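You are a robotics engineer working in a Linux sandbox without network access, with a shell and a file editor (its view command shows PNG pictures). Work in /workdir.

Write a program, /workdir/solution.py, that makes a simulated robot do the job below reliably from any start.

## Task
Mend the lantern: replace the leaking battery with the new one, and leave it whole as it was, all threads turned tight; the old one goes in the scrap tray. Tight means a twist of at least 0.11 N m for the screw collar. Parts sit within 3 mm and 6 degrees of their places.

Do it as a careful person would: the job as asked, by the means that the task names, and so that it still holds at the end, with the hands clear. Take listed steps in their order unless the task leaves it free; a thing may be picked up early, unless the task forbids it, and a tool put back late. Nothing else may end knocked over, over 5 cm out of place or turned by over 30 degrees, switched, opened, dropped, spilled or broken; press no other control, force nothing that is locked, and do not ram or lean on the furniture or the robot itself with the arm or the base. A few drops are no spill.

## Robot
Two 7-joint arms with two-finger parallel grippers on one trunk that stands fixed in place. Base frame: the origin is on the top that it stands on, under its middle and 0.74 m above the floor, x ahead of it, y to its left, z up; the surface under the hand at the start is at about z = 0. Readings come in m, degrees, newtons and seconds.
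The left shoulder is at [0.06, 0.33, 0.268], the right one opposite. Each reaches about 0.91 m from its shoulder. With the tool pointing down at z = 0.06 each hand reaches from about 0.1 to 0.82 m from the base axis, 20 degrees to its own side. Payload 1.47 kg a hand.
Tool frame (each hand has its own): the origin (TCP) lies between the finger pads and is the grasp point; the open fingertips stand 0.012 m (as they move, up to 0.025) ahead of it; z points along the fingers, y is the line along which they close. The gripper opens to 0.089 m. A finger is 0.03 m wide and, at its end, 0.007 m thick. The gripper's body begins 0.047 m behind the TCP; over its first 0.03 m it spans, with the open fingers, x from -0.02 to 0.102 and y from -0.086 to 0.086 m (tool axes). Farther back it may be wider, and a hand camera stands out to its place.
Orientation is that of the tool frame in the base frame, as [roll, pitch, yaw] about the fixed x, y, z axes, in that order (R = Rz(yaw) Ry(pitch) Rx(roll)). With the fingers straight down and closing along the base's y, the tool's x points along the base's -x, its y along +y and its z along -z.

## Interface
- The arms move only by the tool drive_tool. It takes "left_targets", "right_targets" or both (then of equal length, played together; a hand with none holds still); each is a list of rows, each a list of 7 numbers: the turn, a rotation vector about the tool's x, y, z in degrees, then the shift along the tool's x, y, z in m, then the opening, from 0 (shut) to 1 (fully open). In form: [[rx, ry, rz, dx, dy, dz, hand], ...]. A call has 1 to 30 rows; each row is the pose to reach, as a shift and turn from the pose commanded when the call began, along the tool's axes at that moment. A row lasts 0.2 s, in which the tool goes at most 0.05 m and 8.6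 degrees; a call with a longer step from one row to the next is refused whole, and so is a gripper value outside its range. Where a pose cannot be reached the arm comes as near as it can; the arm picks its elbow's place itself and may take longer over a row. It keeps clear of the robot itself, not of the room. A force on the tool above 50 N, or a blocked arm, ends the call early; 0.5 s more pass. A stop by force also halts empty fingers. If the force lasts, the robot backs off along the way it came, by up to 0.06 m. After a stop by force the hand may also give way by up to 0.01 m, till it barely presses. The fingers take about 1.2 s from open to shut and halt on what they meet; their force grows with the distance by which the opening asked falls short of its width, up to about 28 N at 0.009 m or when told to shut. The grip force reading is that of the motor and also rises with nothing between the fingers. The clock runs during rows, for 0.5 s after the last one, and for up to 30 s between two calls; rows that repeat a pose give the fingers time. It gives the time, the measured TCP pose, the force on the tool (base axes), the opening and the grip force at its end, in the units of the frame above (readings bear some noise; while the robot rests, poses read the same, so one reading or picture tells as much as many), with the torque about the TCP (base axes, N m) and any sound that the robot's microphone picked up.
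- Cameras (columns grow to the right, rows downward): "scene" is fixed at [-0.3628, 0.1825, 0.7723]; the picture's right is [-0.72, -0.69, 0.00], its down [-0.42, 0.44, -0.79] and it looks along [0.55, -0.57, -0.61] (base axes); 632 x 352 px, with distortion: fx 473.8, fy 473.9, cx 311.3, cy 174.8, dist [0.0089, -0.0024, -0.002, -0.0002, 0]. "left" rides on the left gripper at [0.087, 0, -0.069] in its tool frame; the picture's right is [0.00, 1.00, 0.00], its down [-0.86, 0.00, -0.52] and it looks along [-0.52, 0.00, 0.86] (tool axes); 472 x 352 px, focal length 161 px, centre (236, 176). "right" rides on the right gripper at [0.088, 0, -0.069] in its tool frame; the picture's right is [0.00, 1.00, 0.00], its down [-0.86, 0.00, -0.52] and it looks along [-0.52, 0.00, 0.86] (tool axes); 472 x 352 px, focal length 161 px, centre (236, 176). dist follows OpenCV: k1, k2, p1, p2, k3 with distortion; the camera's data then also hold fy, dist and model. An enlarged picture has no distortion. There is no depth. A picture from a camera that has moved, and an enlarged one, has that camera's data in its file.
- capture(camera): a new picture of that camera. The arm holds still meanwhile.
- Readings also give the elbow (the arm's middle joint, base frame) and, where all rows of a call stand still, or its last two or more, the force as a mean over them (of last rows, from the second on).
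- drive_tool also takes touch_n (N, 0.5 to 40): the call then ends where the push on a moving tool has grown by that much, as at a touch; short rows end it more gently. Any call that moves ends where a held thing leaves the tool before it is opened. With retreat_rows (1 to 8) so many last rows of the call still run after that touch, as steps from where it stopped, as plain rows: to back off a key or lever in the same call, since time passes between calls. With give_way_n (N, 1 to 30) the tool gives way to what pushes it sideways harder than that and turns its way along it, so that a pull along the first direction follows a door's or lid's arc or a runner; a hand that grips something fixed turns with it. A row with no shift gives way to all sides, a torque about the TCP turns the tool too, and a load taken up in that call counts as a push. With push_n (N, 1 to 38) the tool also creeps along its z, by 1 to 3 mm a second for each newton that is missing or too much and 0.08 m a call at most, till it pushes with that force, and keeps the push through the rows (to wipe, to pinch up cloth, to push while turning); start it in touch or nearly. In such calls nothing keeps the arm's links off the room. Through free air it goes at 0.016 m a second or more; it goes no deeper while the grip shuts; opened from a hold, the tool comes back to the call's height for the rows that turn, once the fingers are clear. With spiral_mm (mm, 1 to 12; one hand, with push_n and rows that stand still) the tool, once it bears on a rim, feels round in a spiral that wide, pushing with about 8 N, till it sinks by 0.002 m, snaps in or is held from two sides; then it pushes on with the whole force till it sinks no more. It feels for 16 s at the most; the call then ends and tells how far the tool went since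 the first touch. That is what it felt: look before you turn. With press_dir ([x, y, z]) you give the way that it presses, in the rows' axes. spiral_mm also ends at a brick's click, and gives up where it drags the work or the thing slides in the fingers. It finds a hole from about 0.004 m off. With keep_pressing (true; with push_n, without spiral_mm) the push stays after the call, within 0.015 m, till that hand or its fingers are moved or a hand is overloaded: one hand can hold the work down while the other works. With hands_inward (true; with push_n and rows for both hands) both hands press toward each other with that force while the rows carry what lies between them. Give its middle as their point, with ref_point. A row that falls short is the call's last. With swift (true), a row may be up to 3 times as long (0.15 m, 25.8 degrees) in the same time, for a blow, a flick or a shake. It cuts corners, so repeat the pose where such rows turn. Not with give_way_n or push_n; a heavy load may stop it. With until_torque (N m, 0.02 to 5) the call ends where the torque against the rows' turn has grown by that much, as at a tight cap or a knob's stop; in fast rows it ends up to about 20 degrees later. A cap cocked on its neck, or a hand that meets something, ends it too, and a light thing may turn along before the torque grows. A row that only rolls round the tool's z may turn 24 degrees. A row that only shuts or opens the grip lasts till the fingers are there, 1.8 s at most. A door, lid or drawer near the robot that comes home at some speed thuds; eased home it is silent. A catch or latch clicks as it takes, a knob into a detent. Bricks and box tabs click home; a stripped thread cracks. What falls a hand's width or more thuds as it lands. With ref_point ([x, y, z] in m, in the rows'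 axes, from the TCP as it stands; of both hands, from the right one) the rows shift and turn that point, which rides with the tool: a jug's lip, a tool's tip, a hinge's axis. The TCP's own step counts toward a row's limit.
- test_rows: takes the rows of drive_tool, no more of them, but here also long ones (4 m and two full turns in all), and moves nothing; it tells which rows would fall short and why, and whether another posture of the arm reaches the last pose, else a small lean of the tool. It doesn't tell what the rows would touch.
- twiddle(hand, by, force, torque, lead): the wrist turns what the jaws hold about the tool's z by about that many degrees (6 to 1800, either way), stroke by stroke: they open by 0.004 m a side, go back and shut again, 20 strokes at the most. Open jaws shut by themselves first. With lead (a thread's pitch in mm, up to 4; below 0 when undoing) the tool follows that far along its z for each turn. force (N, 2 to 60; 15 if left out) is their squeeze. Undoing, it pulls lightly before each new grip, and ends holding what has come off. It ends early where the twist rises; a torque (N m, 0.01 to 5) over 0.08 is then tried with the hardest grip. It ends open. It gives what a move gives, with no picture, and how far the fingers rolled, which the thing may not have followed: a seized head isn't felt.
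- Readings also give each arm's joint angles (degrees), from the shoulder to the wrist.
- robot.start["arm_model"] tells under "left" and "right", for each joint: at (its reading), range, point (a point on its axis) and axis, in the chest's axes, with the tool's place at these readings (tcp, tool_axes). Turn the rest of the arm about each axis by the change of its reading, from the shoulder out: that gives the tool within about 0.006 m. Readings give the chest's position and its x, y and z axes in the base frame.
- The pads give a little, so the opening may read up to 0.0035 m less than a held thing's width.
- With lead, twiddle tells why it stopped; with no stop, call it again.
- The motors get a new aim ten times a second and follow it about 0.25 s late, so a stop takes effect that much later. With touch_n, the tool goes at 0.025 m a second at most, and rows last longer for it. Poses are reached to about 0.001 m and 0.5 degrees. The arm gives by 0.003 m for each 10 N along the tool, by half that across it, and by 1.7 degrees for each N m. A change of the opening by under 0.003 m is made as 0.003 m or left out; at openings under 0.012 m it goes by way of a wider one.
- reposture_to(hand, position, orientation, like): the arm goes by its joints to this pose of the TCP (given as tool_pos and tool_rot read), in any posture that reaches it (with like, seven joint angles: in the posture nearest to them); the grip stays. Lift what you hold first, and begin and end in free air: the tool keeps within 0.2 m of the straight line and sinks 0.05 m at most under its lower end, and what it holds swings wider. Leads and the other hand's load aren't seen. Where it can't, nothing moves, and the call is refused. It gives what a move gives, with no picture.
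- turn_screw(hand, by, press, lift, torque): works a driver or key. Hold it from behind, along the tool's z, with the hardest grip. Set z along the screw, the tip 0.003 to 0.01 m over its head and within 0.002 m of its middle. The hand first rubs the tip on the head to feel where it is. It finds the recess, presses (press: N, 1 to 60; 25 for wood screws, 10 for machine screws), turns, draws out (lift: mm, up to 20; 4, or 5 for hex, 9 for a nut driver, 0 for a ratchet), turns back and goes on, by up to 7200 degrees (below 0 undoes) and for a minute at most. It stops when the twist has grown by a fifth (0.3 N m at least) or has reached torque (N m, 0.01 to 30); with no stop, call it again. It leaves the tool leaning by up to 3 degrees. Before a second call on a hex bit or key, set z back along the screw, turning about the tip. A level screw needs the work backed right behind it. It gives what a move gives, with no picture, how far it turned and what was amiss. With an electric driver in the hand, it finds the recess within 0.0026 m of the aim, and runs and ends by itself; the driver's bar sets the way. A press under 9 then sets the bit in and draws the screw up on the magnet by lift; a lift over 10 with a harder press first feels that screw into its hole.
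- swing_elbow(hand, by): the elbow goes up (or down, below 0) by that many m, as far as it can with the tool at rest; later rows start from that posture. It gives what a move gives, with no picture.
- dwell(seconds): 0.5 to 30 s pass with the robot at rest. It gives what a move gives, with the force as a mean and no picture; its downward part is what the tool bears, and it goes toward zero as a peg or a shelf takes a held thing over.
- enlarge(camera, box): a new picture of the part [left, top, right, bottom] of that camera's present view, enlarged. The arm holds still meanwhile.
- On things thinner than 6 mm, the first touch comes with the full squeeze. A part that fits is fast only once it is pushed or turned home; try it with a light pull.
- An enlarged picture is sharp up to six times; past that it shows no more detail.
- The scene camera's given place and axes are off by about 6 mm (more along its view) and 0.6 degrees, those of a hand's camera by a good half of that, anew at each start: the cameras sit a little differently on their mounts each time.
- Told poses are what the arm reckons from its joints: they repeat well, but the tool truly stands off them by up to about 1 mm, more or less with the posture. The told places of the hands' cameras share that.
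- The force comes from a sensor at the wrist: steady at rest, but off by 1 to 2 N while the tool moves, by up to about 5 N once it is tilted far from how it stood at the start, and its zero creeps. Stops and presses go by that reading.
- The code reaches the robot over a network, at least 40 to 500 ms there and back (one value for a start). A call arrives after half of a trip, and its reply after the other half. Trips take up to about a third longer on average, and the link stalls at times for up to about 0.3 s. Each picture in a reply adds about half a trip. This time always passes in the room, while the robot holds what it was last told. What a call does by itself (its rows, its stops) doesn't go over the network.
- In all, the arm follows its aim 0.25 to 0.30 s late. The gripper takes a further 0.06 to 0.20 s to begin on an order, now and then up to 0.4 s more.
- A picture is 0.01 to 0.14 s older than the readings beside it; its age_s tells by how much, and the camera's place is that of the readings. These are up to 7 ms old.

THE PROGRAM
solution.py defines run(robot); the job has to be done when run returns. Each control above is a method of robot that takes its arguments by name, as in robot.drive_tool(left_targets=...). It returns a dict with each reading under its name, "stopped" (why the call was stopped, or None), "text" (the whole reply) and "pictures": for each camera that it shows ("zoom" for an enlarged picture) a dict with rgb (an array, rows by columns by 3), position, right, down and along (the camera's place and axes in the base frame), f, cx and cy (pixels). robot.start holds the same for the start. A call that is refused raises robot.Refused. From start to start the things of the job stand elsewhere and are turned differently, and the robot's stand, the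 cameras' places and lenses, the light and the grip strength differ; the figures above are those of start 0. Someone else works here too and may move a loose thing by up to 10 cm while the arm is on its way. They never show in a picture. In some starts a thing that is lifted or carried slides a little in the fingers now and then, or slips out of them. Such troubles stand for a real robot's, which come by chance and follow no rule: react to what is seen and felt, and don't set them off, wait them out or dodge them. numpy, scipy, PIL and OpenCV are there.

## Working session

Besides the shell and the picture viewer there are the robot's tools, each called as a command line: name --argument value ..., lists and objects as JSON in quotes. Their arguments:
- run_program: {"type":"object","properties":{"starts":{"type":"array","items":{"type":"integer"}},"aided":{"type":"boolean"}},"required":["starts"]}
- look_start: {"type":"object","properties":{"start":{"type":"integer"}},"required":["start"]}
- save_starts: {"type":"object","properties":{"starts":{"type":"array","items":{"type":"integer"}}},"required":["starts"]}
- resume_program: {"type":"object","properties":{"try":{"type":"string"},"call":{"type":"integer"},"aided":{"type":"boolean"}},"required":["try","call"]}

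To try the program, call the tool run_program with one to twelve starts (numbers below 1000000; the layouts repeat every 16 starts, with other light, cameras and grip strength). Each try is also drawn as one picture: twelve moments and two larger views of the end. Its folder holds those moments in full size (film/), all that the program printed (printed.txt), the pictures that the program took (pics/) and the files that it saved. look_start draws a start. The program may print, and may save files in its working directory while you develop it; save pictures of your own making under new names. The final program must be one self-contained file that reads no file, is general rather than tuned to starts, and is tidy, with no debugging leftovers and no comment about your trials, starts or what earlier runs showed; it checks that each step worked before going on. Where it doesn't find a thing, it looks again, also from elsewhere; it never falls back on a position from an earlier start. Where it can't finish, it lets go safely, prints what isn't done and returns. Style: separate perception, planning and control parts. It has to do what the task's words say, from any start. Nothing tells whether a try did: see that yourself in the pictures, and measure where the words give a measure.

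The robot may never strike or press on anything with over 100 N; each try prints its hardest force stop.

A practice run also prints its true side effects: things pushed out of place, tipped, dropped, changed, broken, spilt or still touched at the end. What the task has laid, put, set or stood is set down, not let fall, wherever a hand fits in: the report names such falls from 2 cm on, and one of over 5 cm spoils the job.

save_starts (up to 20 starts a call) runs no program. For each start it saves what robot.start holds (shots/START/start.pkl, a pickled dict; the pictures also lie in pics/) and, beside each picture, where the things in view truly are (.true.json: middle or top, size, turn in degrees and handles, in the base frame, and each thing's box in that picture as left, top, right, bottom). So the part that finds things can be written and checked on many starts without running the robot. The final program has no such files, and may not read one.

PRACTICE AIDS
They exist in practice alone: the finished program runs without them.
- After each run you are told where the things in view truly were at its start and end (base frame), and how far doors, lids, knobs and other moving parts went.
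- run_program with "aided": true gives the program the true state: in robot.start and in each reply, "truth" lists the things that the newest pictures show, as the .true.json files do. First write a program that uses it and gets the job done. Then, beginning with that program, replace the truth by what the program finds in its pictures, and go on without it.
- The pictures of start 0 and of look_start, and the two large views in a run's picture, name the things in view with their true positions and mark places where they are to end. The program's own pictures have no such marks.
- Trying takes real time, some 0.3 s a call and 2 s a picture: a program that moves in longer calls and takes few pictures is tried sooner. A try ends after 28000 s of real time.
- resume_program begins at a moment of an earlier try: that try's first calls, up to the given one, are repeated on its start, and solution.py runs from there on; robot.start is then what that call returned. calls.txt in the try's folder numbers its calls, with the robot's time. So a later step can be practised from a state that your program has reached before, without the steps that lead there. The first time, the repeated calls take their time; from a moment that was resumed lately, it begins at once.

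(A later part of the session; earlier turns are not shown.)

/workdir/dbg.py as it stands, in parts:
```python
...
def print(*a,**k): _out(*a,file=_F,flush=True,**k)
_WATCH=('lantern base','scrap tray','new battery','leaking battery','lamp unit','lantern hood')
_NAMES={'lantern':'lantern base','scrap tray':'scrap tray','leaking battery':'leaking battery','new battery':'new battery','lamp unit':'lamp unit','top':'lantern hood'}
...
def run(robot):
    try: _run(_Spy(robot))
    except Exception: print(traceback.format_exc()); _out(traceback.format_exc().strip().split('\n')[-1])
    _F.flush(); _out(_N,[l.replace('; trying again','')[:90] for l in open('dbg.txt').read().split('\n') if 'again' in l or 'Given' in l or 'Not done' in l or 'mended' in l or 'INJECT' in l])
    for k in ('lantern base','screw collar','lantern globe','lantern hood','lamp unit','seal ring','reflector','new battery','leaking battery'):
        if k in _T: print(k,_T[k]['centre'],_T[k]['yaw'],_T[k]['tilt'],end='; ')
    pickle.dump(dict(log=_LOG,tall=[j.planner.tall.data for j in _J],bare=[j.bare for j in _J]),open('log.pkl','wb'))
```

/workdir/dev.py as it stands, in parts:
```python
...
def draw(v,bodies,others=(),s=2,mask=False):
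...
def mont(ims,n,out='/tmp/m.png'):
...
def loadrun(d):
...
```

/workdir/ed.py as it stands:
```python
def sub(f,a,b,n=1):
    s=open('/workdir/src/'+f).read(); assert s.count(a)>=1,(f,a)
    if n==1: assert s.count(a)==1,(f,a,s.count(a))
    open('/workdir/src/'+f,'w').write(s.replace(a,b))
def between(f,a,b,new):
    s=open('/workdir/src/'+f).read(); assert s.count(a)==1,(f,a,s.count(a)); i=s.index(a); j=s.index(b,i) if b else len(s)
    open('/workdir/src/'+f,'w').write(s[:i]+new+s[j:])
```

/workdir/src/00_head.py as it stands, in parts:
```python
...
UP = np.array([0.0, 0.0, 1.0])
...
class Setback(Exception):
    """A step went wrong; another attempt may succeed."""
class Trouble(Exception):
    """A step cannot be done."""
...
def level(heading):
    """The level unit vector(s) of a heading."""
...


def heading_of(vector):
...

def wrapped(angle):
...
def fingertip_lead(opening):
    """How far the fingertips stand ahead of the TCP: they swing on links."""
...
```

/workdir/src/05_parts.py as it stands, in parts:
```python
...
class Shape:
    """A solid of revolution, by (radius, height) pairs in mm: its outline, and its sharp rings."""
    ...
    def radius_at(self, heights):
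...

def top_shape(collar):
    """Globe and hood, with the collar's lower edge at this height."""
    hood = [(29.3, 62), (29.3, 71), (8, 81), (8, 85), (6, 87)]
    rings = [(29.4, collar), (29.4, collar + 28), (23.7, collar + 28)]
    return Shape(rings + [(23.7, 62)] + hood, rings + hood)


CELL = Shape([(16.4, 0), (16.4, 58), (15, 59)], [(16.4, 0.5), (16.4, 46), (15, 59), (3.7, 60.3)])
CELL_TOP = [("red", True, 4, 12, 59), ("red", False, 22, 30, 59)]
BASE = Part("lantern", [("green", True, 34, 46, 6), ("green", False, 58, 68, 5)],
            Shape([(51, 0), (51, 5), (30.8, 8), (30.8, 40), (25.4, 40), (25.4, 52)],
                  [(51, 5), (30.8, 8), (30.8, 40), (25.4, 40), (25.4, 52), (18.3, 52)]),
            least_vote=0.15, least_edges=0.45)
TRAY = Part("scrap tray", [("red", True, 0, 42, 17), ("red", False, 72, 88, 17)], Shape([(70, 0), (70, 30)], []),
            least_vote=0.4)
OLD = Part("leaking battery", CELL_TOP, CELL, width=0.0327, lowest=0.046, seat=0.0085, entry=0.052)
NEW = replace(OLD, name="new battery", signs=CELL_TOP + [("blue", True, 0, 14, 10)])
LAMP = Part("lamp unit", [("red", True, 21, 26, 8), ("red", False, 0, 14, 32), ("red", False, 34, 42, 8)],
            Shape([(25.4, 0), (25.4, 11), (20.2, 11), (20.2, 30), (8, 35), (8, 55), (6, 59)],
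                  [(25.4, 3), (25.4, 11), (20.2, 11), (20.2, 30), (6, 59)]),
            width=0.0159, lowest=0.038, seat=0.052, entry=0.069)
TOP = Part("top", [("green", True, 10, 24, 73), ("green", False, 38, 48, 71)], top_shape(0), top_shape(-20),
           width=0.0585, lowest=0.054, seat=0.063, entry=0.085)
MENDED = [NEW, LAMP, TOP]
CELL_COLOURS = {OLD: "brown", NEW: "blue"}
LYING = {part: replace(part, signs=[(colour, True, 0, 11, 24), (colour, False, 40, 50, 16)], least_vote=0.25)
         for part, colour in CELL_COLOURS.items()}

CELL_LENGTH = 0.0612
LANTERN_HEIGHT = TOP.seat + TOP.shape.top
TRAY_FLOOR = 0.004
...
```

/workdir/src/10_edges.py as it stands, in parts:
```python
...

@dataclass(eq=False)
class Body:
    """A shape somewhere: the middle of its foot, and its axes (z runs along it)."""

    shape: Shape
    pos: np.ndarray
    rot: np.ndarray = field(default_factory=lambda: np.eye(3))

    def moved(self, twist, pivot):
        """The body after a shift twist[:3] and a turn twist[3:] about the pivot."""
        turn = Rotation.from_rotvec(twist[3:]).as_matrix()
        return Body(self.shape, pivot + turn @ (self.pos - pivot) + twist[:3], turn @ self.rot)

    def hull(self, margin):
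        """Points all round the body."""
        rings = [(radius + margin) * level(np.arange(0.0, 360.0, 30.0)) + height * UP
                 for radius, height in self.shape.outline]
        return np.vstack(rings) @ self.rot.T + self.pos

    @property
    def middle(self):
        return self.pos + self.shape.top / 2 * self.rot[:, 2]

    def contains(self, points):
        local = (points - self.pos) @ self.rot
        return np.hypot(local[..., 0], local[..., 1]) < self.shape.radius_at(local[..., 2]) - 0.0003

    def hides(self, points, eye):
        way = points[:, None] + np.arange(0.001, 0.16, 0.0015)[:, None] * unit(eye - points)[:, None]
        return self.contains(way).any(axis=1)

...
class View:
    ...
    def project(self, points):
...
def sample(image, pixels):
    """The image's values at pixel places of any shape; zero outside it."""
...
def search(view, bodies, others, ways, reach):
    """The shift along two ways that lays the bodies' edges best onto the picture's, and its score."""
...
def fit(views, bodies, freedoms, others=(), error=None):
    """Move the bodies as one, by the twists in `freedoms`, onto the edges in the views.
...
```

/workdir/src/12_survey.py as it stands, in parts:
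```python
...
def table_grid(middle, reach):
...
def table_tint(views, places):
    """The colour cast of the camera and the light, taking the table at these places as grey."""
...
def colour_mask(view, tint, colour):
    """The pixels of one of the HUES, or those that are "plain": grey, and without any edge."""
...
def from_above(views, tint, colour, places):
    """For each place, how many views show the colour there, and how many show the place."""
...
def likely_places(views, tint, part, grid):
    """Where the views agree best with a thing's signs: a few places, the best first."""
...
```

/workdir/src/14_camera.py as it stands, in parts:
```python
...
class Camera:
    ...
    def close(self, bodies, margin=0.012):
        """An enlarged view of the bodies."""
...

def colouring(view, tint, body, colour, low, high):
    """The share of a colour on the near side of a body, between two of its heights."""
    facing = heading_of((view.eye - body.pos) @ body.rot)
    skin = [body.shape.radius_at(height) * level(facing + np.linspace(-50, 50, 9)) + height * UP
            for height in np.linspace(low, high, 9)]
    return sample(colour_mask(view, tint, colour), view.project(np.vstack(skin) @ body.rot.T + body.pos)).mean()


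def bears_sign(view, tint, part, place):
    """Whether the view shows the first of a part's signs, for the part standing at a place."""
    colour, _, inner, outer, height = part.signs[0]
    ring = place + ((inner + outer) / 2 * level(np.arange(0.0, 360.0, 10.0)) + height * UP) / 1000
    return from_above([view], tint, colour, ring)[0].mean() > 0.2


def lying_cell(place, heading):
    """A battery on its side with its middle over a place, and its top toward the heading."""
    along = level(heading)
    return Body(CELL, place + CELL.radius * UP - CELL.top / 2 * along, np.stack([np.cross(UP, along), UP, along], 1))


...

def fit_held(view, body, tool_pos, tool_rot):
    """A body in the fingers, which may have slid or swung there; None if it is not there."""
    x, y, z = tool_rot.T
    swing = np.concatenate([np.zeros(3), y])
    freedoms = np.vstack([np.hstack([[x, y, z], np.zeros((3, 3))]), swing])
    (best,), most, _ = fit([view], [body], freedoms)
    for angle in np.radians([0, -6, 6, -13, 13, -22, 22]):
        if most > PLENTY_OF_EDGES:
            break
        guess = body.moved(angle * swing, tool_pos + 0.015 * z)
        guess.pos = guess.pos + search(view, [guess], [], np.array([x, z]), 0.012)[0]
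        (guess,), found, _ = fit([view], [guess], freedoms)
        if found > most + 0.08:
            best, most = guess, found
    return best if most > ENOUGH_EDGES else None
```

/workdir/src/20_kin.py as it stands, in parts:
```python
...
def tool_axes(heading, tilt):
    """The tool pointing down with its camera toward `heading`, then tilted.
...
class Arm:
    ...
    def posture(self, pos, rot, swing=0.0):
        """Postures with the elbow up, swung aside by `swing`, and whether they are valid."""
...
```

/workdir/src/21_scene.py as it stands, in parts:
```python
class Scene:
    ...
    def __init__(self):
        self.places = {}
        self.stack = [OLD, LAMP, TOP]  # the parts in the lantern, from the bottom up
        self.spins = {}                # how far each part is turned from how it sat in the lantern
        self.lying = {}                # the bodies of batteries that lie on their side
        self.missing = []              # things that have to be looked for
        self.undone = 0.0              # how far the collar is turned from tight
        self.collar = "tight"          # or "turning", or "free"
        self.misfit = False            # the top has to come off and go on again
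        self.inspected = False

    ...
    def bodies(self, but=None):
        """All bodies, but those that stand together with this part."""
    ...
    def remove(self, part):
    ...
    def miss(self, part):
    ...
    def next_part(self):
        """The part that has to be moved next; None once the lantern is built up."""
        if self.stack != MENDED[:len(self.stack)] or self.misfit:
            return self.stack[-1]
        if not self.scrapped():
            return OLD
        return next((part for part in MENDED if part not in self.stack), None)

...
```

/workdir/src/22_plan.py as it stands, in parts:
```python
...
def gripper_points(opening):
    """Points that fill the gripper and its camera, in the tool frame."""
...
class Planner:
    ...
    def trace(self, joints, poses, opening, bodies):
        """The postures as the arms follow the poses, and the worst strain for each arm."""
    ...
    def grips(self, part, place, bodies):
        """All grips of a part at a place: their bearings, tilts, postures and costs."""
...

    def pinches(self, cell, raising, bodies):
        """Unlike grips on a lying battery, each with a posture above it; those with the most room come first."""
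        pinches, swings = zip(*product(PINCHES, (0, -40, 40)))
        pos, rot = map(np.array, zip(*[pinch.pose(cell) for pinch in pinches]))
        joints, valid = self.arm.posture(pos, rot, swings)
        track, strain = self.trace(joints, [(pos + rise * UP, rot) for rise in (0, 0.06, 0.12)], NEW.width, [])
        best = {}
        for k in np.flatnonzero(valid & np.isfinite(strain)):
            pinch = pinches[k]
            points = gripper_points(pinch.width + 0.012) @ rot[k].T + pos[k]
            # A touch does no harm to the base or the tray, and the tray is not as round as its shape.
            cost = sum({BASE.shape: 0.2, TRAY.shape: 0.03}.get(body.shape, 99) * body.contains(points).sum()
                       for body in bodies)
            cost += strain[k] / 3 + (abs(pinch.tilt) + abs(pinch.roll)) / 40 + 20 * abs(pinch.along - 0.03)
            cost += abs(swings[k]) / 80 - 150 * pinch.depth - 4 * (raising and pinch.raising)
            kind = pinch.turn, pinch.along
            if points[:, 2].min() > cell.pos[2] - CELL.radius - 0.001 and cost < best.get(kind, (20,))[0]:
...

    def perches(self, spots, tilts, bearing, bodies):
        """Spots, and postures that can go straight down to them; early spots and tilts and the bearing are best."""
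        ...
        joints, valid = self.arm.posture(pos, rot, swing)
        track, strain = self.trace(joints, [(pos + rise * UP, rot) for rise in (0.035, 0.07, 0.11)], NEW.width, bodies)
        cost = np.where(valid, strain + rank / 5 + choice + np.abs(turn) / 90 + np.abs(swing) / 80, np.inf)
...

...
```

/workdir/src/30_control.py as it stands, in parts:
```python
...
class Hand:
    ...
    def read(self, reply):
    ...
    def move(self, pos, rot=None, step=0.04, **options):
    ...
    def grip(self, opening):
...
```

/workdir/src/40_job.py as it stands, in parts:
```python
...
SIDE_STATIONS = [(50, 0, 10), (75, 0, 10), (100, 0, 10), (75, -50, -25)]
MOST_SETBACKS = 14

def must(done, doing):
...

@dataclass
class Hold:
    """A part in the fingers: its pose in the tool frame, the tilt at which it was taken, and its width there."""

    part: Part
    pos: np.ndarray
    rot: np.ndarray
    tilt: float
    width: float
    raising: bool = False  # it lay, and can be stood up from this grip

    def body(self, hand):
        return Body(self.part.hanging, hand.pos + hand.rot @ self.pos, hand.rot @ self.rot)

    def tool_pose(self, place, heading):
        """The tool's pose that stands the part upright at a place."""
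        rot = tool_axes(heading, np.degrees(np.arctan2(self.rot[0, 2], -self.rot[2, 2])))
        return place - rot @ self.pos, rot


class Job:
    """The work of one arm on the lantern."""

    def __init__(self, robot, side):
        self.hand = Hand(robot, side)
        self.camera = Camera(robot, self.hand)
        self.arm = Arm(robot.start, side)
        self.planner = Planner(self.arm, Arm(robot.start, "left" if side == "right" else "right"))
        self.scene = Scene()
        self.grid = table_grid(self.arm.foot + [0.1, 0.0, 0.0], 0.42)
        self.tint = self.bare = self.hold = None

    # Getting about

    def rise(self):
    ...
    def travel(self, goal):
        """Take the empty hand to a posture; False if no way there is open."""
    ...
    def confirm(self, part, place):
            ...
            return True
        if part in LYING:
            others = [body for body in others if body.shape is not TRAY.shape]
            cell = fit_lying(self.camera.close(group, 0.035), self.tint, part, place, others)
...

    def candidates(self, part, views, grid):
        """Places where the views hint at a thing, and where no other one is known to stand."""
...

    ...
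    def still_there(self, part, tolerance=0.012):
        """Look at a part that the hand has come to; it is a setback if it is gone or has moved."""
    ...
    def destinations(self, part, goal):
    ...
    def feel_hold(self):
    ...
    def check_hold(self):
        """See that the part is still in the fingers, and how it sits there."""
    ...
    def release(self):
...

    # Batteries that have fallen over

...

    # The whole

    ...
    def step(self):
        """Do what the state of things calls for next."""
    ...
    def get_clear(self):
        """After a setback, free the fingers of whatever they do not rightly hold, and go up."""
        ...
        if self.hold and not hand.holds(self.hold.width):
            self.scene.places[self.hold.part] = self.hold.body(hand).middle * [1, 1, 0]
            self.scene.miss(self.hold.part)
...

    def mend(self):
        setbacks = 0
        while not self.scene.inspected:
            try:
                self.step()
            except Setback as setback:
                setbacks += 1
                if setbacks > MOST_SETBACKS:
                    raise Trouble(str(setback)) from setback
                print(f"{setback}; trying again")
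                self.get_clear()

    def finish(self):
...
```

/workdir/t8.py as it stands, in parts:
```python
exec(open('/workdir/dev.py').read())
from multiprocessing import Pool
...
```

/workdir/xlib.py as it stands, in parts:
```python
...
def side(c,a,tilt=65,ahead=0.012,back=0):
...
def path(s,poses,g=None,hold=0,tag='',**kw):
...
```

View /tmp/m.png

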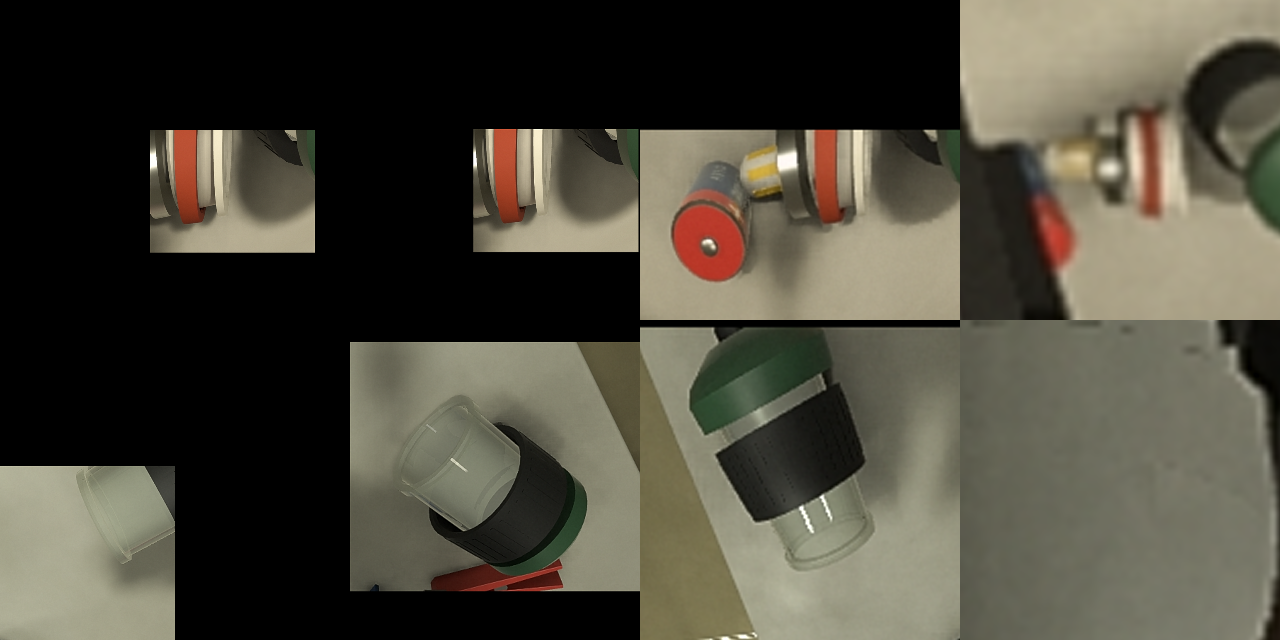

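```bash
cd /workdir && mkdir -p old3 && cp src/*.py old3/ && cat > /tmp/e.py <<'E'
import sys; sys.path.insert(0,'/workdir')
from ed import *
sub('05_parts.py','''def top_shape(collar):
    """Globe and hood, with the collar's lower edge at this height."""
    hood = [(29.3, 62), (29.3, 71), (8, 81), (8, 85), (6, 87)]
    rings = [(29.4, collar), (29.4, collar + 28), (23.7, collar + 28)]
    return Shape(rings + [(23.7, 62)] + hood, rings + hood)


''','''@dataclass(eq=False)
class Fallen:
    """How a part lies on its side. Lengths count along it from its foot."""

    shape: Shape        # what is sure of it, as loose pieces may have slid
    signs: list         # as those of a part, round the place under its mark
    bands: list         # (colour, from, to), in mm
    mark: float
    grips: tuple        # where the fingers may take it; the last is for standing it up
    height: float       # of the middle of its foot over the table
    droop: float = 0.0  # of its top end
    least_vote: float = 0.15
    least_edges: float = 0.5


def top_shape(collar):
    """Globe and hood, with the collar's lower edge at this height."""
    rings = [(29.4, collar), (29.4, collar + 28), (23.7, collar + 28)]
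    return Shape(rings + [(23.7, 62)] + HOOD, rings + HOOD)


def fallen_cell(colour):
    return Fallen(CELL, [(colour, True, 0, 11, 24), (colour, False, 40, 50, 16)],
                  [("red", 48, 56), (colour, 3, 40)], mark=0.03, grips=(0.014, 0.03, 0.044),
                  height=CELL.radius, least_vote=0.25, least_edges=0.62)


HOOD = [(29.3, 62), (29.3, 71), (8, 81), (8, 85), (6, 87)]
''')
between('05_parts.py','CELL_COLOURS = ','CELL_LENGTH','''FALLEN = {
    OLD: fallen_cell("brown"),
    NEW: fallen_cell("blue"),
    LAMP: Fallen(LAMP.shape, [("red", True, 0, 9, 42), ("red", False, 38, 48, 30)], [("red", 3, 22)],
                 mark=0.012, grips=(0.06,), height=0.0275, droop=17.0, least_edges=0.45),
    TOP: Fallen(Shape(HOOD, HOOD), [("green", True, 0, 12, 45), ("green", False, 42, 52, 30)], [("green", 63, 70)],
                mark=0.071, grips=(0.072,), height=0.0293),
}

''')
between('14_camera.py','def lying_cell(','def fit_held','''def lying_body(fallen, place, heading):
    """A part on its side, with its mark over a place and its top toward the heading."""
    rot = Rotation.from_euler("yz", [90.0 + fallen.droop, heading], degrees=True).as_matrix()
    return Body(fallen.shape, place + fallen.height * UP - fallen.mark * rot[:, 2] * [1, 1, 0], rot)


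def fit_lying(view, tint, fallen, place, others):
    """A part that lies near a place; None if it is not there. Its colours tell which end is its top."""
    def painted(body):
        return min(colouring(view, tint, body, *band) for band in fallen.bands)

    guesses = []
    for heading in np.arange(0.0, 360.0, 8.0):
        shift, score = search(view, [lying_body(fallen, place, heading)], others, np.eye(3)[:2], 0.018)
        body = lying_body(fallen, place + shift, heading)
        guesses.append((score * (1.0 + (painted(body) > 0.15)), body))
    guesses.sort(key=lambda guess: -guess[0])
    fits = [fit([view], [body], np.eye(6)[[0, 1, 5]], others) for _, body in guesses[:5]]
    found, body = max(((found * (painted(body) > 0.15), body) for (body,), found, _ in fits), key=lambda item: item[0])
    return body if found > fallen.least_edges else None


''')
between('14_camera.py','def colouring(','def bears_sign','''def colouring(view, tint, body, colour, low, high):
    """The share of a colour on the near side of a body, between two of its heights (in mm)."""
    facing = heading_of((view.eye - body.pos) @ body.rot)
    skin = [body.shape.radius_at(height) * level(facing + np.linspace(-50, 50, 9)) + height * UP
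            for height in np.linspace(low, high, 9) / 1000]
    return sample(colour_mask(view, tint, colour), view.project(np.vstack(skin) @ body.rot.T + body.pos)).mean()


''')
# planning
between('22_plan.py','@dataclass\nclass Pinch:','@dataclass\nclass Sweep','''@dataclass
class Pinch:
    """A grip on a lying part: across it, or (at a turn of 90 either way) on a battery's two ends."""

    part: Part
    turn: float   # of the tool's heading from the part's
    along: float  # from the part's foot
    tilt: float
    roll: float   # of the tool about the part
    depth: float  # of the fingertips beyond the part's axis

    @property
    def width(self):
        return CELL_LENGTH if abs(self.turn) == 90 else self.part.width

    @property
    def raising(self):
        """Whether the part is to stand again, and the hand can stand it up from this grip."""
        return self.part in MENDED and self.turn == 0 and self.tilt < -15 and self.along == FALLEN[self.part].grips[-1]

    def pose(self, body):
        axis = body.rot[:, 2]
        roll = Rotation.from_rotvec(self.roll * axis, degrees=True).as_matrix()
        rot = roll @ tool_axes(heading_of(axis) + self.turn, self.tilt)
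        return body.pos + self.along * axis - self.depth * roll @ UP - fingertip_lead(self.width) * rot[:, 2], rot


def all_pinches(part):
    across = product((0, 180), FALLEN[part].grips, (-25, -17, 0, 17, 30), (-14, 0, 14), (0.004, 0.008))
    by_ends = product((-90, 90), (0.03,), (0,), range(-48, 49, 12), (0.006,)) if part.shape is CELL else ()
    return [Pinch(part, *values) for values in (*across, *by_ends)]


''')
between('22_plan.py','    def pinches(self','    def perches','''    def pinches(self, part, lying, bodies):
        """Unlike grips on a lying part, each with a posture above it; those with the most room come first."""
        pinches, swings = zip(*product(all_pinches(part), (0, -40, 40)))
        pos, rot = map(np.array, zip(*[pinch.pose(lying) for pinch in pinches]))
        joints, valid = self.arm.posture(pos, rot, swings)
        track, strain = self.trace(joints, [(pos + rise * UP, rot) for rise in (0, 0.07, 0.14)], part.width, [])
        floor, best = lying.pos[2] - FALLEN[part].height, {}
        for k in np.flatnonzero(valid & np.isfinite(strain)):
            pinch = pinches[k]
            points = gripper_points(pinch.width + 0.012) @ rot[k].T + pos[k]
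            # A touch does no harm to the base or the tray, and the tray is not as round as its shape.
            cost = sum({BASE.shape: 0.2, TRAY.shape: 0.03}.get(body.shape, 99) * body.contains(points).sum()
                       for body in [*bodies, replace(lying, shape=part.shape)])
            cost += strain[k] / 3 + (abs(pinch.tilt) + abs(pinch.roll)) / 40 + 20 * abs(pinch.along - 0.03)
            cost += abs(swings[k]) / 80 - 150 * pinch.depth - 4 * pinch.raising
            kind = pinch.turn, pinch.along
            if points[:, 2].min() > floor - 0.001 and cost < best.get(kind, (20,))[0]:
                best[kind] = cost, pinch, track[-1, k]
        return [(pinch, joints) for _, pinch, joints in sorted(best.values(), key=lambda item: item[0])]

''')
sub('22_plan.py','for rise in (0.035, 0.07, 0.11)], NEW.width, bodies)','for rise in (0.035, 0.1, 0.17)], TOP.width, bodies)')
# scene
sub('21_scene.py','the bodies of batteries that lie on their side','the bodies of parts that lie on their side')
sub('21_scene.py','''        if self.stack != MENDED[:len(self.stack)] or self.misfit:
''','''        for part in self.lying:
            if part in MENDED:
                return part
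        if self.stack != MENDED[:len(self.stack)] or self.misfit:
''')
# job
between('40_job.py','        if part in LYING:\n            others','    def candidates','''        if part in FALLEN:
            others = [body for body in others if body.shape is not TRAY.shape]
            body = fit_lying(self.camera.close(group, 0.035), self.tint, FALLEN[part], place, others)
            if body:
                scene.places[part] = np.array([*body.at(FALLEN[part].mark)[:2], place[2]])
                scene.lying[part] = body
                return True
        return False

''')
sub('40_job.py','''        if part in LYING:
            places += likely_places(views, self.tint, LYING[part], grid)''','''        if part in FALLEN:
            places += likely_places(views, self.tint, FALLEN[part], grid)''')
sub('10_edges.py','''    @property
    def middle(self):
        return self.pos + self.shape.top / 2 * self.rot[:, 2]
''','''    def at(self, height):
        """A point of its axis."""
        return self.pos + height * self.rot[:, 2]
''')
sub('40_job.py','self.hold.body(hand).middle * [1, 1, 0]','self.hold.body(hand).at(0.03) * [1, 1, 0]')
sub('40_job.py','''        """The tool's pose that stands the part upright at a place."""
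        rot = tool_axes(heading, np.degrees(np.arctan2(self.rot[0, 2], -self.rot[2, 2])))
''','''        """The tool's pose that stands the part at a place, as upright as the table leaves room for."""
        rot = tool_axes(heading, min(75.0, np.degrees(np.arctan2(self.rot[0, 2], -self.rot[2, 2]))))
''')
between('40_job.py','    # Batteries that have fallen over','    # The whole','''    # Parts that have fallen over

    def pinch_lying(self, pinch):
        """From above it, try one grip on a lying part; False if anything else is in the way or in the fingers."""
        hand = self.hand
        self.still_there(pinch.part)
        pos, rot = pinch.pose(self.scene.lying[pinch.part])
        if hand.move(pos + 0.1 * UP, rot) and hand.move(pos, rot, touch_n=4):
            hand.grip(0.0)
            if abs(hand.opening - pinch.width) < 0.0015:
                return True
            hand.grip(pinch.width + 0.012)
        hand.move(pos + 0.14 * UP, rot)
        return False

    def take_lying(self, part):
        hand, scene = self.hand, self.scene
        pinches = self.planner.pinches(part, scene.lying[part], scene.bodies(but=part))
        if not pinches:
            raise Trouble(f"the {part.name} lies out of reach")
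        for pinch, joints in pinches:
            hand.grip(pinch.width + 0.012)
            if self.travel(joints) and self.pinch_lying(pinch):
                break
        else:
            raise Setback(f"there is no room to take the {part.name}")
        body = scene.lying[part]
        self.hold = Hold(part, (body.pos - hand.pos) @ hand.rot, hand.rot.T @ body.rot,
                         pinch.tilt, pinch.width, pinch.raising)
        scene.remove(part)
        must(hand.move(hand.aim_pos + 0.16 * UP, step=0.02), f"lifting the {part.name}")
        self.feel_hold()

    def lay_down(self, place):
        """Lower a part that was taken lying till it touches; how it then comes to rest has to be seen."""
        hand, hold = self.hand, self.hold
        rot = hold.tool_pose(place, hand.heading)[1] if hold.raising else hand.aim_rot
        body = Body(hold.part.shape, rot @ hold.pos, rot @ hold.rot)
        pos = place - [*body.at(FALLEN[hold.part].mark)[:2], body.hull(0.0)[:, 2].min()]
        if hand.move(pos + 0.04 * UP, rot, touch_n=5):
            hand.move(pos - 0.008 * UP, step=0.003, touch_n=3)
        self.scene.places[hold.part] = place
        self.scene.miss(hold.part)
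        self.release()

    def recover(self, part, goal):
        """Lay a lying part in the tray, or stand it on a free place; failing that, lay it where it has room."""
        if not self.hold:
            self.take_lying(part)
        hand, hold = self.hand, self.hold
        tilts = [hold.tilt + lean for lean in ([90] if hold.raising else [0, -13, 13, -25, 25])]
        bearing = 0.0 if hold.raising else hand.heading - heading_of(hold.body(hand).rot[:, 2])
        perches = self.planner.perches(self.destinations(part, goal), tilts, bearing, self.scene.bodies())
        place = next((spot for spot, joints in perches if self.travel(joints)), None)
        self.check_hold()
        if place is None:
            raise Trouble(f"there is no place for the {part.name}")
        self.lay_down(self.still_there(goal, 0.02) + TRAY_FLOOR * UP if goal else place)

''')
sub('40_job.py','''        setbacks = 0
        while not self.scene.inspected:
            try:
                self.step()
            except Setback as setback:
                setbacks += 1
                if setbacks > MOST_SETBACKS:
                    raise Trouble(str(setback)) from setback
                print(f"{setback}; trying again")
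                self.get_clear()
''','''        for _ in range(MOST_STEPS):
            try:
                self.step()
            except Setback as setback:
                print(f"{setback}; trying again")
                self.get_clear()
            if self.scene.inspected:
                return
        raise Trouble("too many attempts have failed")
''')
sub('40_job.py','MOST_SETBACKS = 14','MOST_STEPS = 45  # about ten do the job if nothing goes wrong')
E
python /tmp/e.py; grep -n "LYING\|\.middle\b\|CELL_COLOURS" src/*.py | grep -v sweep
cat > /tmp/a.py <<'E'
exec(open('/workdir/dev.py').read())
ims=[]
for d,part,ks in (('021_start7',LAMP,(110,33,63,28,32,115,68,36,72,109,62)),('021_start8',TOP,(21,34,29,31,24,27,73,22))):
    L=loadrun(d); T=L[-1]['truth']; foot=np.array([0.06,0.33,0]); grid=table_grid(foot+[0.1,0,0],0.42)
    tint=table_tint([e['view'] for e in L[:14]],grid[np.linalg.norm(grid-foot,axis=-1)<0.3][::7])
    if part is TOP: a=np.array(T['lantern globe']['centre']); b=np.array(T['lantern hood']['centre']); hd=heading_of(b-a); mark=b*[1,1,0]
    else: hd=66+90; mark=np.array(T['lamp unit']['centre'])*[1,1,0]-0.0175*level(np.array(hd*1.))
    print(d,'true',mark,hd)
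    wide=[k for k,e in enumerate(L) if k>20 and e['focal']<170]
    for k in wide[:6]: print('  cand',k,[(1000*(p-mark))[:2].round() for p in likely_places([L[k]['view']],tint,FALLEN[part],table_grid(mark,0.14))])
    sv=[k for k in wide if L[k]['pos'][2]>0.33][:7]; print('  survey',sv,[(1000*(p-mark))[:2].round() for p in likely_places([L[k]['view'] for k in sv],tint,FALLEN[part],grid)])
    for k in ks:
        e=L[k]; t=time.time(); others=[b for b in e['scene'].bodies(but=part) if b.shape is not TRAY.shape]
        F=replace(FALLEN[part],least_edges=-1); b=fit_lying(e['view'],tint,F,mark+[0.005,-0.006,0],others); f=fit([e['view']],[b],np.eye(6)[[0,1,5]],others)[1]
        print('  ',k,round(e['focal']),'%.2f'%f,(1000*(b.at(F.mark)-mark))[:2].round(1),wrapped(heading_of(b.rot[:,2])-hd).round(),[colouring(e['view'],tint,b,*x).round(2) for x in F.bands],'%.1fs'%(time.time()-t))
        if len(ims)<4 or (part is TOP and len(ims)<8): ims.append(cv2.resize(draw(e['view'],[b],others,s=1),(320,240),interpolation=cv2.INTER_AREA))
mont(ims,4)
E
python /tmp/a.py
```

```text
021_start7 true [0.301  0.3259 0.    ] 156
  cand 26 [array([-79.,  28.]), array([-14.,   4.]), array([-57., 100.])]
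  cand 30 [array([-65.,  27.]), array([-11.,   2.]), array([-139.,   52.])]
  cand 35 [array([-67.,  23.]), array([-6.,  7.]), array([-89.,  97.])]
  cand 39 [array([-73., 104.]), array([-62.,  38.]), array([-11.,   7.])]
  cand 40 [array([-72.,  25.]), array([-10.,   6.]), array([-77., 138.])]
  cand 41 [array([-72., 116.]), array([ 10., 140.])]
  survey [39, 40, 41, 42, 43, 44, 45] [array([-67.,  19.]), array([ 18., 149.]), array([  25., -249.])]
   110 675 0.74 [-6.7  1.4] -8.0 [np.float32(0.7)] 2.0s
   33 1157 0.69 [-6.8  1.4] -6.0 [np.float32(0.47)] 1.6s
   63 667 0.73 [ 0.8 -2.4] -3.0 [np.float32(0.44)] 1.8s
   28 1030 0.54 [ 0.8 -3.1] 25.0 [np.float32(0.24)] 1.4s
   32 1133 0.66 [ 1.9 -0.9] -4.0 [np.float32(0.35)] 1.7s
   115 872 0.64 [-7.3  1.2] -8.0 [np.float32(0.53)] 1.9s
   68 872 0.60 [-0.8 -0.7] -5.0 [np.float32(0.58)] 1.9s
   36 727 0.68 [ 1.5 -2.3] -4.0 [np.float32(0.49)] 1.8s
   72 161 0.47 [5.5 0.8] -19.0 [np.float32(0.2)] 1.6s
   109 161 0.47 [ 1.2 -2.4] -5.0 [np.float32(0.41)] 1.8s
   62 161 0.52 [ 0.9 -2.5] -4.0 [np.float32(0.39)] 1.9s
021_start8 true [0.36  0.105 0.   ] -77.00538320808349
  cand 22 [array([1., 2.]), array([-86., 138.])]
  cand 27 [array([-11.,  -3.]), array([-108.,  137.]), array([-137.,  139.])]
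  cand 32 [array([4., 0.])]
  cand 36 [array([1., 3.])]
  cand 37 [array([-0.,  3.])]
  cand 38 [array([7., 5.])]
  survey [36, 37, 38, 39, 40, 41, 42] [array([2., 2.]), array([-96., 228.]), array([-416.,  350.])]
   21 616 0.00 [-13. -24.] 77.0 [np.float32(0.0)] 0.9s
   34 683 0.68 [-1.7  2.4] -2.0 [np.float32(1.0)] 2.8s
   29 458 0.25 [21.1  5.7] -180.0 [np.float32(0.38)] 1.5s
   31 616 0.15 [-4.1  1.2] -168.0 [np.float32(0.0)] 1.2s
   24 453 0.36 [-1.6 -0.8] -3.0 [np.float32(0.96)] 1.9s
   27 161 0.32 [-1.9  2.5] -2.0 [np.float32(0.98)] 1.5s
   73 161 0.00 [ 3. -4.] 125.0 [np.float32(0.0)] 0.6s
   22 161 0.35 [-3.   3.2] -8.0 [np.float32(1.0)] 1.9s
```

View /tmp/m.png

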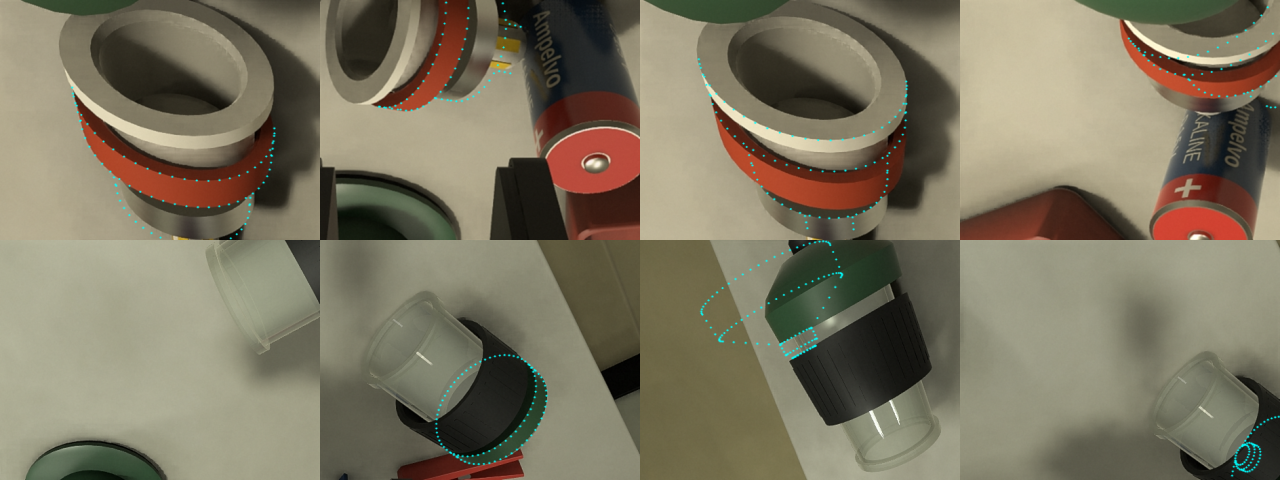

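```bash
cd /workdir && cat > /tmp/a.py <<'E'
exec(open('/workdir/dev.py').read())
ims=[]
L=loadrun('021_start8'); F=FALLEN[TOP]
for k in (24,29,34):
    b=lying_body(F,np.array([0.3595,0.1065,0]),-78.); b.shape=top_shape(28)
    (b,),f,_=fit([L[k]['view']],[b],np.eye(6)[[0,1,5]]); print(k,f,b.at(0.071),heading_of(b.rot[:,2]))
    ims.append(cv2.resize(draw(L[k]['view'],[b],s=2),(420,315),interpolation=cv2.INTER_AREA))
L=loadrun('021_start7'); F=FALLEN[LAMP]
sh=Shape(LAMP.shape.outline*1000,[(17.5,0),(25.4,0),(25.4,3),(6,59)])
for k in (63,36,32):
    b=lying_body(F,np.array([0.302,0.3235,0]),152.); b.shape=sh
    (b,),f,_=fit([L[k]['view']],[b],np.eye(6)[[0,1,5]]); print(k,f,b.at(0.012),heading_of(b.rot[:,2]))
    ims.append(cv2.resize(draw(L[k]['view'],[b],s=2),(420,315),interpolation=cv2.INTER_AREA))
mont(ims,3)
E
python /tmp/a.py
```

```text
24 0.5148936170212766 [0.3591 0.1061 0.0293] -75.11874384098148
29 0.5833333333333334 [0.3591 0.1062 0.0293] -75.16192828318502
34 0.7696629213483146 [0.3592 0.1068 0.0293] -75.89249031676114
63 0.3643410852713178 [0.302  0.3235 0.024 ] 152.19593024995936
36 0.4906832298136646 [0.3026 0.3239 0.024 ] 152.02743326913784
32 0.35714285714285715 [0.303  0.3245 0.024 ] 154.67795049957863
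```

View /tmp/m.png

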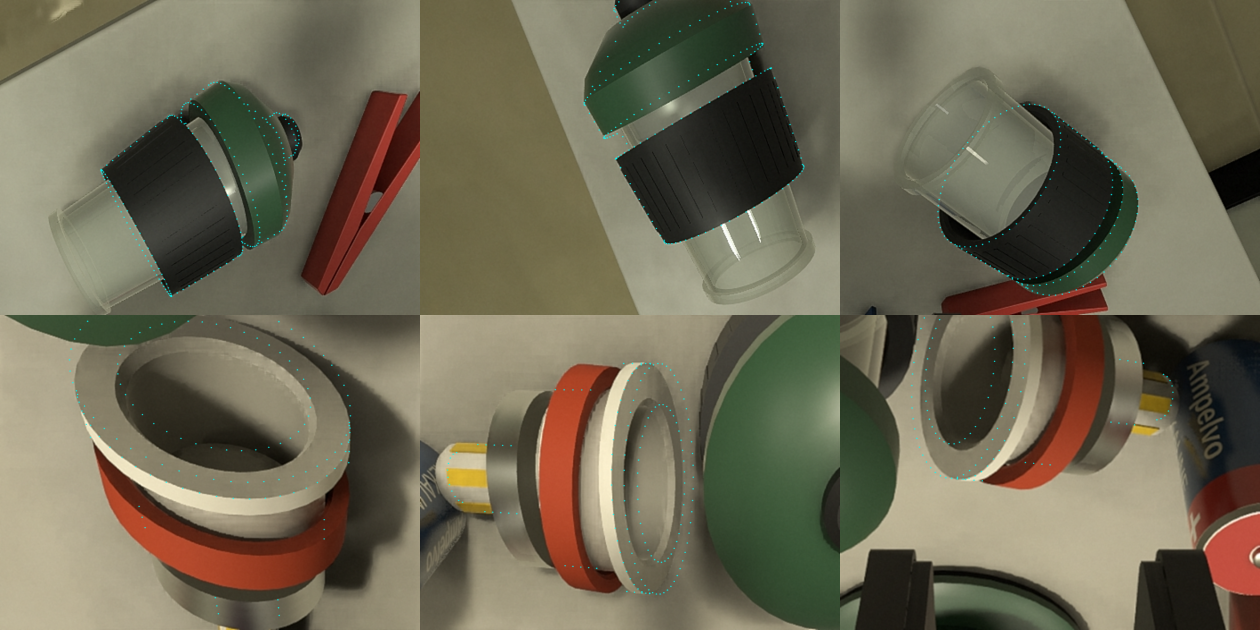

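```bash
cd /workdir && cat > /tmp/e.py <<'E'
import sys; sys.path.insert(0,'/workdir')
from ed import *
sub('05_parts.py','    shape: Shape        # what is sure of it, as loose pieces may have slid\n','    shapes: list        # those that it may have, as its loose pieces slide\n')
sub('05_parts.py','''    rings = [(29.4, collar), (29.4, collar + 28), (23.7, collar + 28)]
    return Shape(rings + [(23.7, 62)] + HOOD, rings + HOOD)
''','''    hood = [(29.3, 62), (29.3, 71), (8, 81), (8, 85), (6, 87)]
    rings = [(29.4, collar), (29.4, collar + 28), (23.7, collar + 28)]
    return Shape(rings + [(23.7, 62)] + hood, rings + hood)


def lamp_shape(slide):
    """The lamp unit, with its seal ring and reflector slid this far up it."""
    seal, reflector = [(25.4, 3 + slide), (25.4, 11 + slide)], (20.2, 30 + 0.6 * slide)
    outline = [(25.4, 0), seal[1], (20.2, 11 + slide), reflector, (8, reflector[1] + 5), (8, 55), (6, 59)]
    return Shape(outline, [(25.4, 0), (25.4, 3)] * (slide > 0) + [*seal, outline[2], reflector, outline[-1]])
''')
sub('05_parts.py','HOOD = [(29.3, 62), (29.3, 71), (8, 81), (8, 85), (6, 87)]\n','')
sub('05_parts.py','return Fallen(CELL, ','return Fallen([CELL], ')
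between('05_parts.py','''            Shape([(25.4, 0), (25.4, 11)''','width=0.0159','            lamp_shape(0), ')
between('05_parts.py','    LAMP: Fallen(','}\n','''    LAMP: Fallen([lamp_shape(slide) for slide in np.arange(0.5, 14.0, 1.5)],
                 [("red", True, 0, 9, 42), ("red", False, 38, 48, 30)], [("red", 3, 22)],
                 mark=0.012, grips=(0.06,), height=0.0275, droop=17.0),
    TOP: Fallen([top_shape(collar) for collar in range(-20, 35, 2)],
                [("green", True, 0, 12, 45), ("green", False, 42, 52, 30)], [("green", 63, 70)],
                mark=0.071, grips=(0.072,), height=0.0293),
''')
sub('05_parts.py','least_edges: float = 0.5\n','least_edges: float = 0.45\n')
between('14_camera.py','def lying_body(','def fit_held','''def lying_body(fallen, shape, place, heading):
    """A part on its side, with its mark over a place and its top toward the heading."""
    rot = Rotation.from_euler("yz", [90.0 + fallen.droop, heading], degrees=True).as_matrix()
    return Body(shape, place + fallen.height * UP - fallen.mark * rot[:, 2] * [1, 1, 0], rot)


def fit_lying(view, tint, fallen, place, others):
    """A part that lies near a place; None if it is not there. Its colours tell which end is its top."""
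    def painted(body):
        return all(colouring(view, tint, body, *band) > 0.15 for band in fallen.bands)

    def best_fit(bodies):
        fits = [fit([view], [body], np.eye(6)[[0, 1, 5]], others) for body in bodies]
        return max(((found * painted(body), body) for (body,), found, _ in fits), key=lambda item: item[0])

    if from_above([view], tint, fallen.signs[0][0], table_grid(place, 0.02) + 0.03 * UP)[0].mean() < 0.05:
        return None
    guesses = []
    for heading, shape in product(np.arange(0.0, 360.0, 8.0), fallen.shapes[::6]):
        shift, score = search(view, [lying_body(fallen, shape, place, heading)], others, np.eye(3)[:2], 0.018)
        body = lying_body(fallen, shape, place + shift, heading)
        guesses.append((score * (1 + painted(body)), body))
    _, rough = best_fit([body for _, body in sorted(guesses, key=lambda guess: -guess[0])[:6]])
    found, body = best_fit([replace(rough, shape=shape) for shape in fallen.shapes])
    return body if found > fallen.least_edges else None


''')
E
python /tmp/e.py; sed -n 55,110p src/05_parts.py
cat > /tmp/a.py <<'E'
exec(open('/workdir/dev.py').read())
ims=[]
for d,part,ks in (('021_start7',LAMP,(110,33,63,32,115,68,36,109,62)),('021_start8',TOP,(34,29,24,27,22))):
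    L=loadrun(d); T=L[-1]['truth']; foot=np.array([0.06,0.33,0]); grid=table_grid(foot+[0.1,0,0],0.42)
    tint=table_tint([e['view'] for e in L[:14]],grid[np.linalg.norm(grid-foot,axis=-1)<0.3][::7])
    if part is TOP: hd=-75; mark=np.array([0.359,0.106,0])
    else: hd=66+90; mark=np.array(T['lamp unit']['centre'])*[1,1,0]-0.0175*level(np.array(hd*1.))
    for k in ks:
        e=L[k]; t=time.time(); others=[b for b in e['scene'].bodies(but=part) if b.shape is not TRAY.shape]
        F=replace(FALLEN[part],least_edges=-1); b=fit_lying(e['view'],tint,F,mark+[0.005,-0.006,0],others)
        if b is None: print(k,None); continue
        f=fit([e['view']],[b],np.eye(6)[[0,1,5]],others)[1]
        print('  ',k,round(e['focal']),'%.2f'%f,(1000*(b.at(F.mark)-mark))[:2].round(1),wrapped(heading_of(b.rot[:,2])-hd).round(),F.shapes.index(b.shape),[colouring(e['view'],tint,b,*x).round(2) for x in F.bands],'%.1fs'%(time.time()-t))
E
python /tmp/a.py
```

```text
def top_shape(collar):
    """Globe and hood, with the collar's lower edge at this height."""
    hood = [(29.3, 62), (29.3, 71), (8, 81), (8, 85), (6, 87)]
    rings = [(29.4, collar), (29.4, collar + 28), (23.7, collar + 28)]
    return Shape(rings + [(23.7, 62)] + hood, rings + hood)


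def lamp_shape(slide):
    """The lamp unit, with its seal ring and reflector slid this far up it."""
    seal, reflector = [(25.4, 3 + slide), (25.4, 11 + slide)], (20.2, 30 + 0.6 * slide)
    outline = [(25.4, 0), seal[1], (20.2, 11 + slide), reflector, (8, reflector[1] + 5), (8, 55), (6, 59)]
    return Shape(outline, [(25.4, 0), (25.4, 3)] * (slide > 0) + [*seal, outline[2], reflector, outline[-1]])


def fallen_cell(colour):
    return Fallen([CELL], [(colour, True, 0, 11, 24), (colour, False, 40, 50, 16)],
                  [("red", 48, 56), (colour, 3, 40)], mark=0.03, grips=(0.014, 0.03, 0.044),
                  height=CELL.radius, least_vote=0.25, least_edges=0.62)


CELL = Shape([(16.4, 0), (16.4, 58), (15, 59)], [(16.4, 0.5), (16.4, 46), (15, 59), (3.7, 60.3)])
CELL_TOP = [("red", True, 4, 12, 59), ("red", False, 22, 30, 59)]

BASE = Part("lantern", [("green", True, 34, 46, 6), ("green", False, 58, 68, 5)],
            Shape([(51, 0), (51, 5), (30.8, 8), (30.8, 40), (25.4, 40), (25.4, 52)],
                  [(51, 5), (30.8, 8), (30.8, 40), (25.4, 40), (25.4, 52), (18.3, 52)]),
            least_vote=0.15, least_edges=0.45)
TRAY = Part("scrap tray", [("red", True, 0, 42, 17), ("red", False, 72, 88, 17)], Shape([(70, 0), (70, 30)], []),
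            least_vote=0.4)
OLD = Part("leaking battery", CELL_TOP, CELL, width=0.0327, lowest=0.046, seat=0.0085, entry=0.052)
NEW = replace(OLD, name="new battery", signs=CELL_TOP + [("blue", True, 0, 14, 10)])
LAMP = Part("lamp unit", [("red", True, 21, 26, 8), ("red", False, 0, 14, 32), ("red", False, 34, 42, 8)],
            lamp_shape(0), width=0.0159, lowest=0.038, seat=0.052, entry=0.069)
TOP = Part("top", [("green", True, 10, 24, 73), ("green", False, 38, 48, 71)], top_shape(0), top_shape(-20),
           width=0.0585, lowest=0.054, seat=0.063, entry=0.085)

MENDED = [NEW, LAMP, TOP]
FALLEN = {
    OLD: fallen_cell("brown"),
    NEW: fallen_cell("blue"),
    LAMP: Fallen([lamp_shape(slide) for slide in np.arange(0.5, 14.0, 1.5)],
                 [("red", True, 0, 9, 42), ("red", False, 38, 48, 30)], [("red", 3, 22)],
                 mark=0.012, grips=(0.06,), height=0.0275, droop=17.0),
    TOP: Fallen([top_shape(collar) for collar in range(-20, 35, 2)],
                [("green", True, 0, 12, 45), ("green", False, 42, 52, 30)], [("green", 63, 70)],
                mark=0.071, grips=(0.072,), height=0.0293),
}

CELL_LENGTH = 0.0612
LANTERN_HEIGHT = TOP.seat + TOP.shape.top
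TRAY_FLOOR = 0.004
COLLAR_WIDTH, COLLAR_GRIP_HEIGHT = 0.0588, 0.0645
THREAD_PITCH, THREAD_TURN = 0.002, 1080.0
TIGHT_TWIST = 0.11Traceback (most recent call last):
  File "/tmp/a.py", line 1, in <module>
    exec(open('/workdir/dev.py').read())
    ~~~~^^^^^^^^^^^^^^^^^^^^^^^^^^^^^^^^
  File "<string>", line 2, in <module>
  File "/workdir/src/05_parts.py", line 97, in <module>
    LAMP: Fallen([lamp_shape(slide) for slide in np.arange(0.5, 14.0, 1.5)],
                  ~~~~~~~~~~^^^^^^^
  File "/workdir/src/05_parts.py", line 68, in lamp_shape
    return Shape(outline, [(25.4, 0), (25.4, 3)] * (slide > 0) + [*seal, outline[2], reflector, outline[-1]])
                          ~~~~~~~~~~~~~~~~~~~~~~~^~~~~~~~~~~~~
TypeError: can't multiply sequence by non-int of type 'numpy.bool'
```

```bash
cd /workdir && python - <<'E'
from ed import *
sub('05_parts.py','np.arange(0.5, 14.0, 1.5)','range(1, 14)')
E
python /tmp/a.py
```

```text
   110 675 0.87 [-1.2 -1.3] -4.0 7 [np.float32(0.75)] 8.3s
   33 1157 0.93 [-0.7 -0.3] -4.0 7 [np.float32(0.49)] 6.8s
   63 667 0.87 [-1.4 -1.3] -4.0 7 [np.float32(0.78)] 11.0s
   32 1133 0.91 [-0.7 -0.3] -4.0 7 [np.float32(0.57)] 10.7s
   115 872 0.88 [-1.  -0.5] -4.0 7 [np.float32(0.57)] 10.6s
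   68 872 0.90 [-1.  -0.8] -4.0 7 [np.float32(0.59)] 10.8s
   36 727 0.78 [-0.9 -0.8] -4.0 7 [np.float32(0.64)] 13.9s
   109 161 0.73 [-1.3 -1.5] -4.0 7 [np.float32(0.76)] 10.4s
   62 161 0.72 [-1.7 -1.3] -4.0 6 [np.float32(0.74)] 11.1s
   34 683 0.76 [0.3 0.8] -1.0 24 [np.float32(0.97)] 20.6s
   29 458 0.58 [0.1 0.2] -0.0 24 [np.float32(0.99)] 15.2s
   24 453 0.56 [ 0.5 -1.9] -0.0 23 [np.float32(0.97)] 17.7s
   27 161 0.53 [-0.2  2. ] -0.0 25 [np.float32(0.99)] 14.2s
   22 161 0.44 [-0.  -1.8] -1.0 23 [np.float32(0.98)] 17.9s
```

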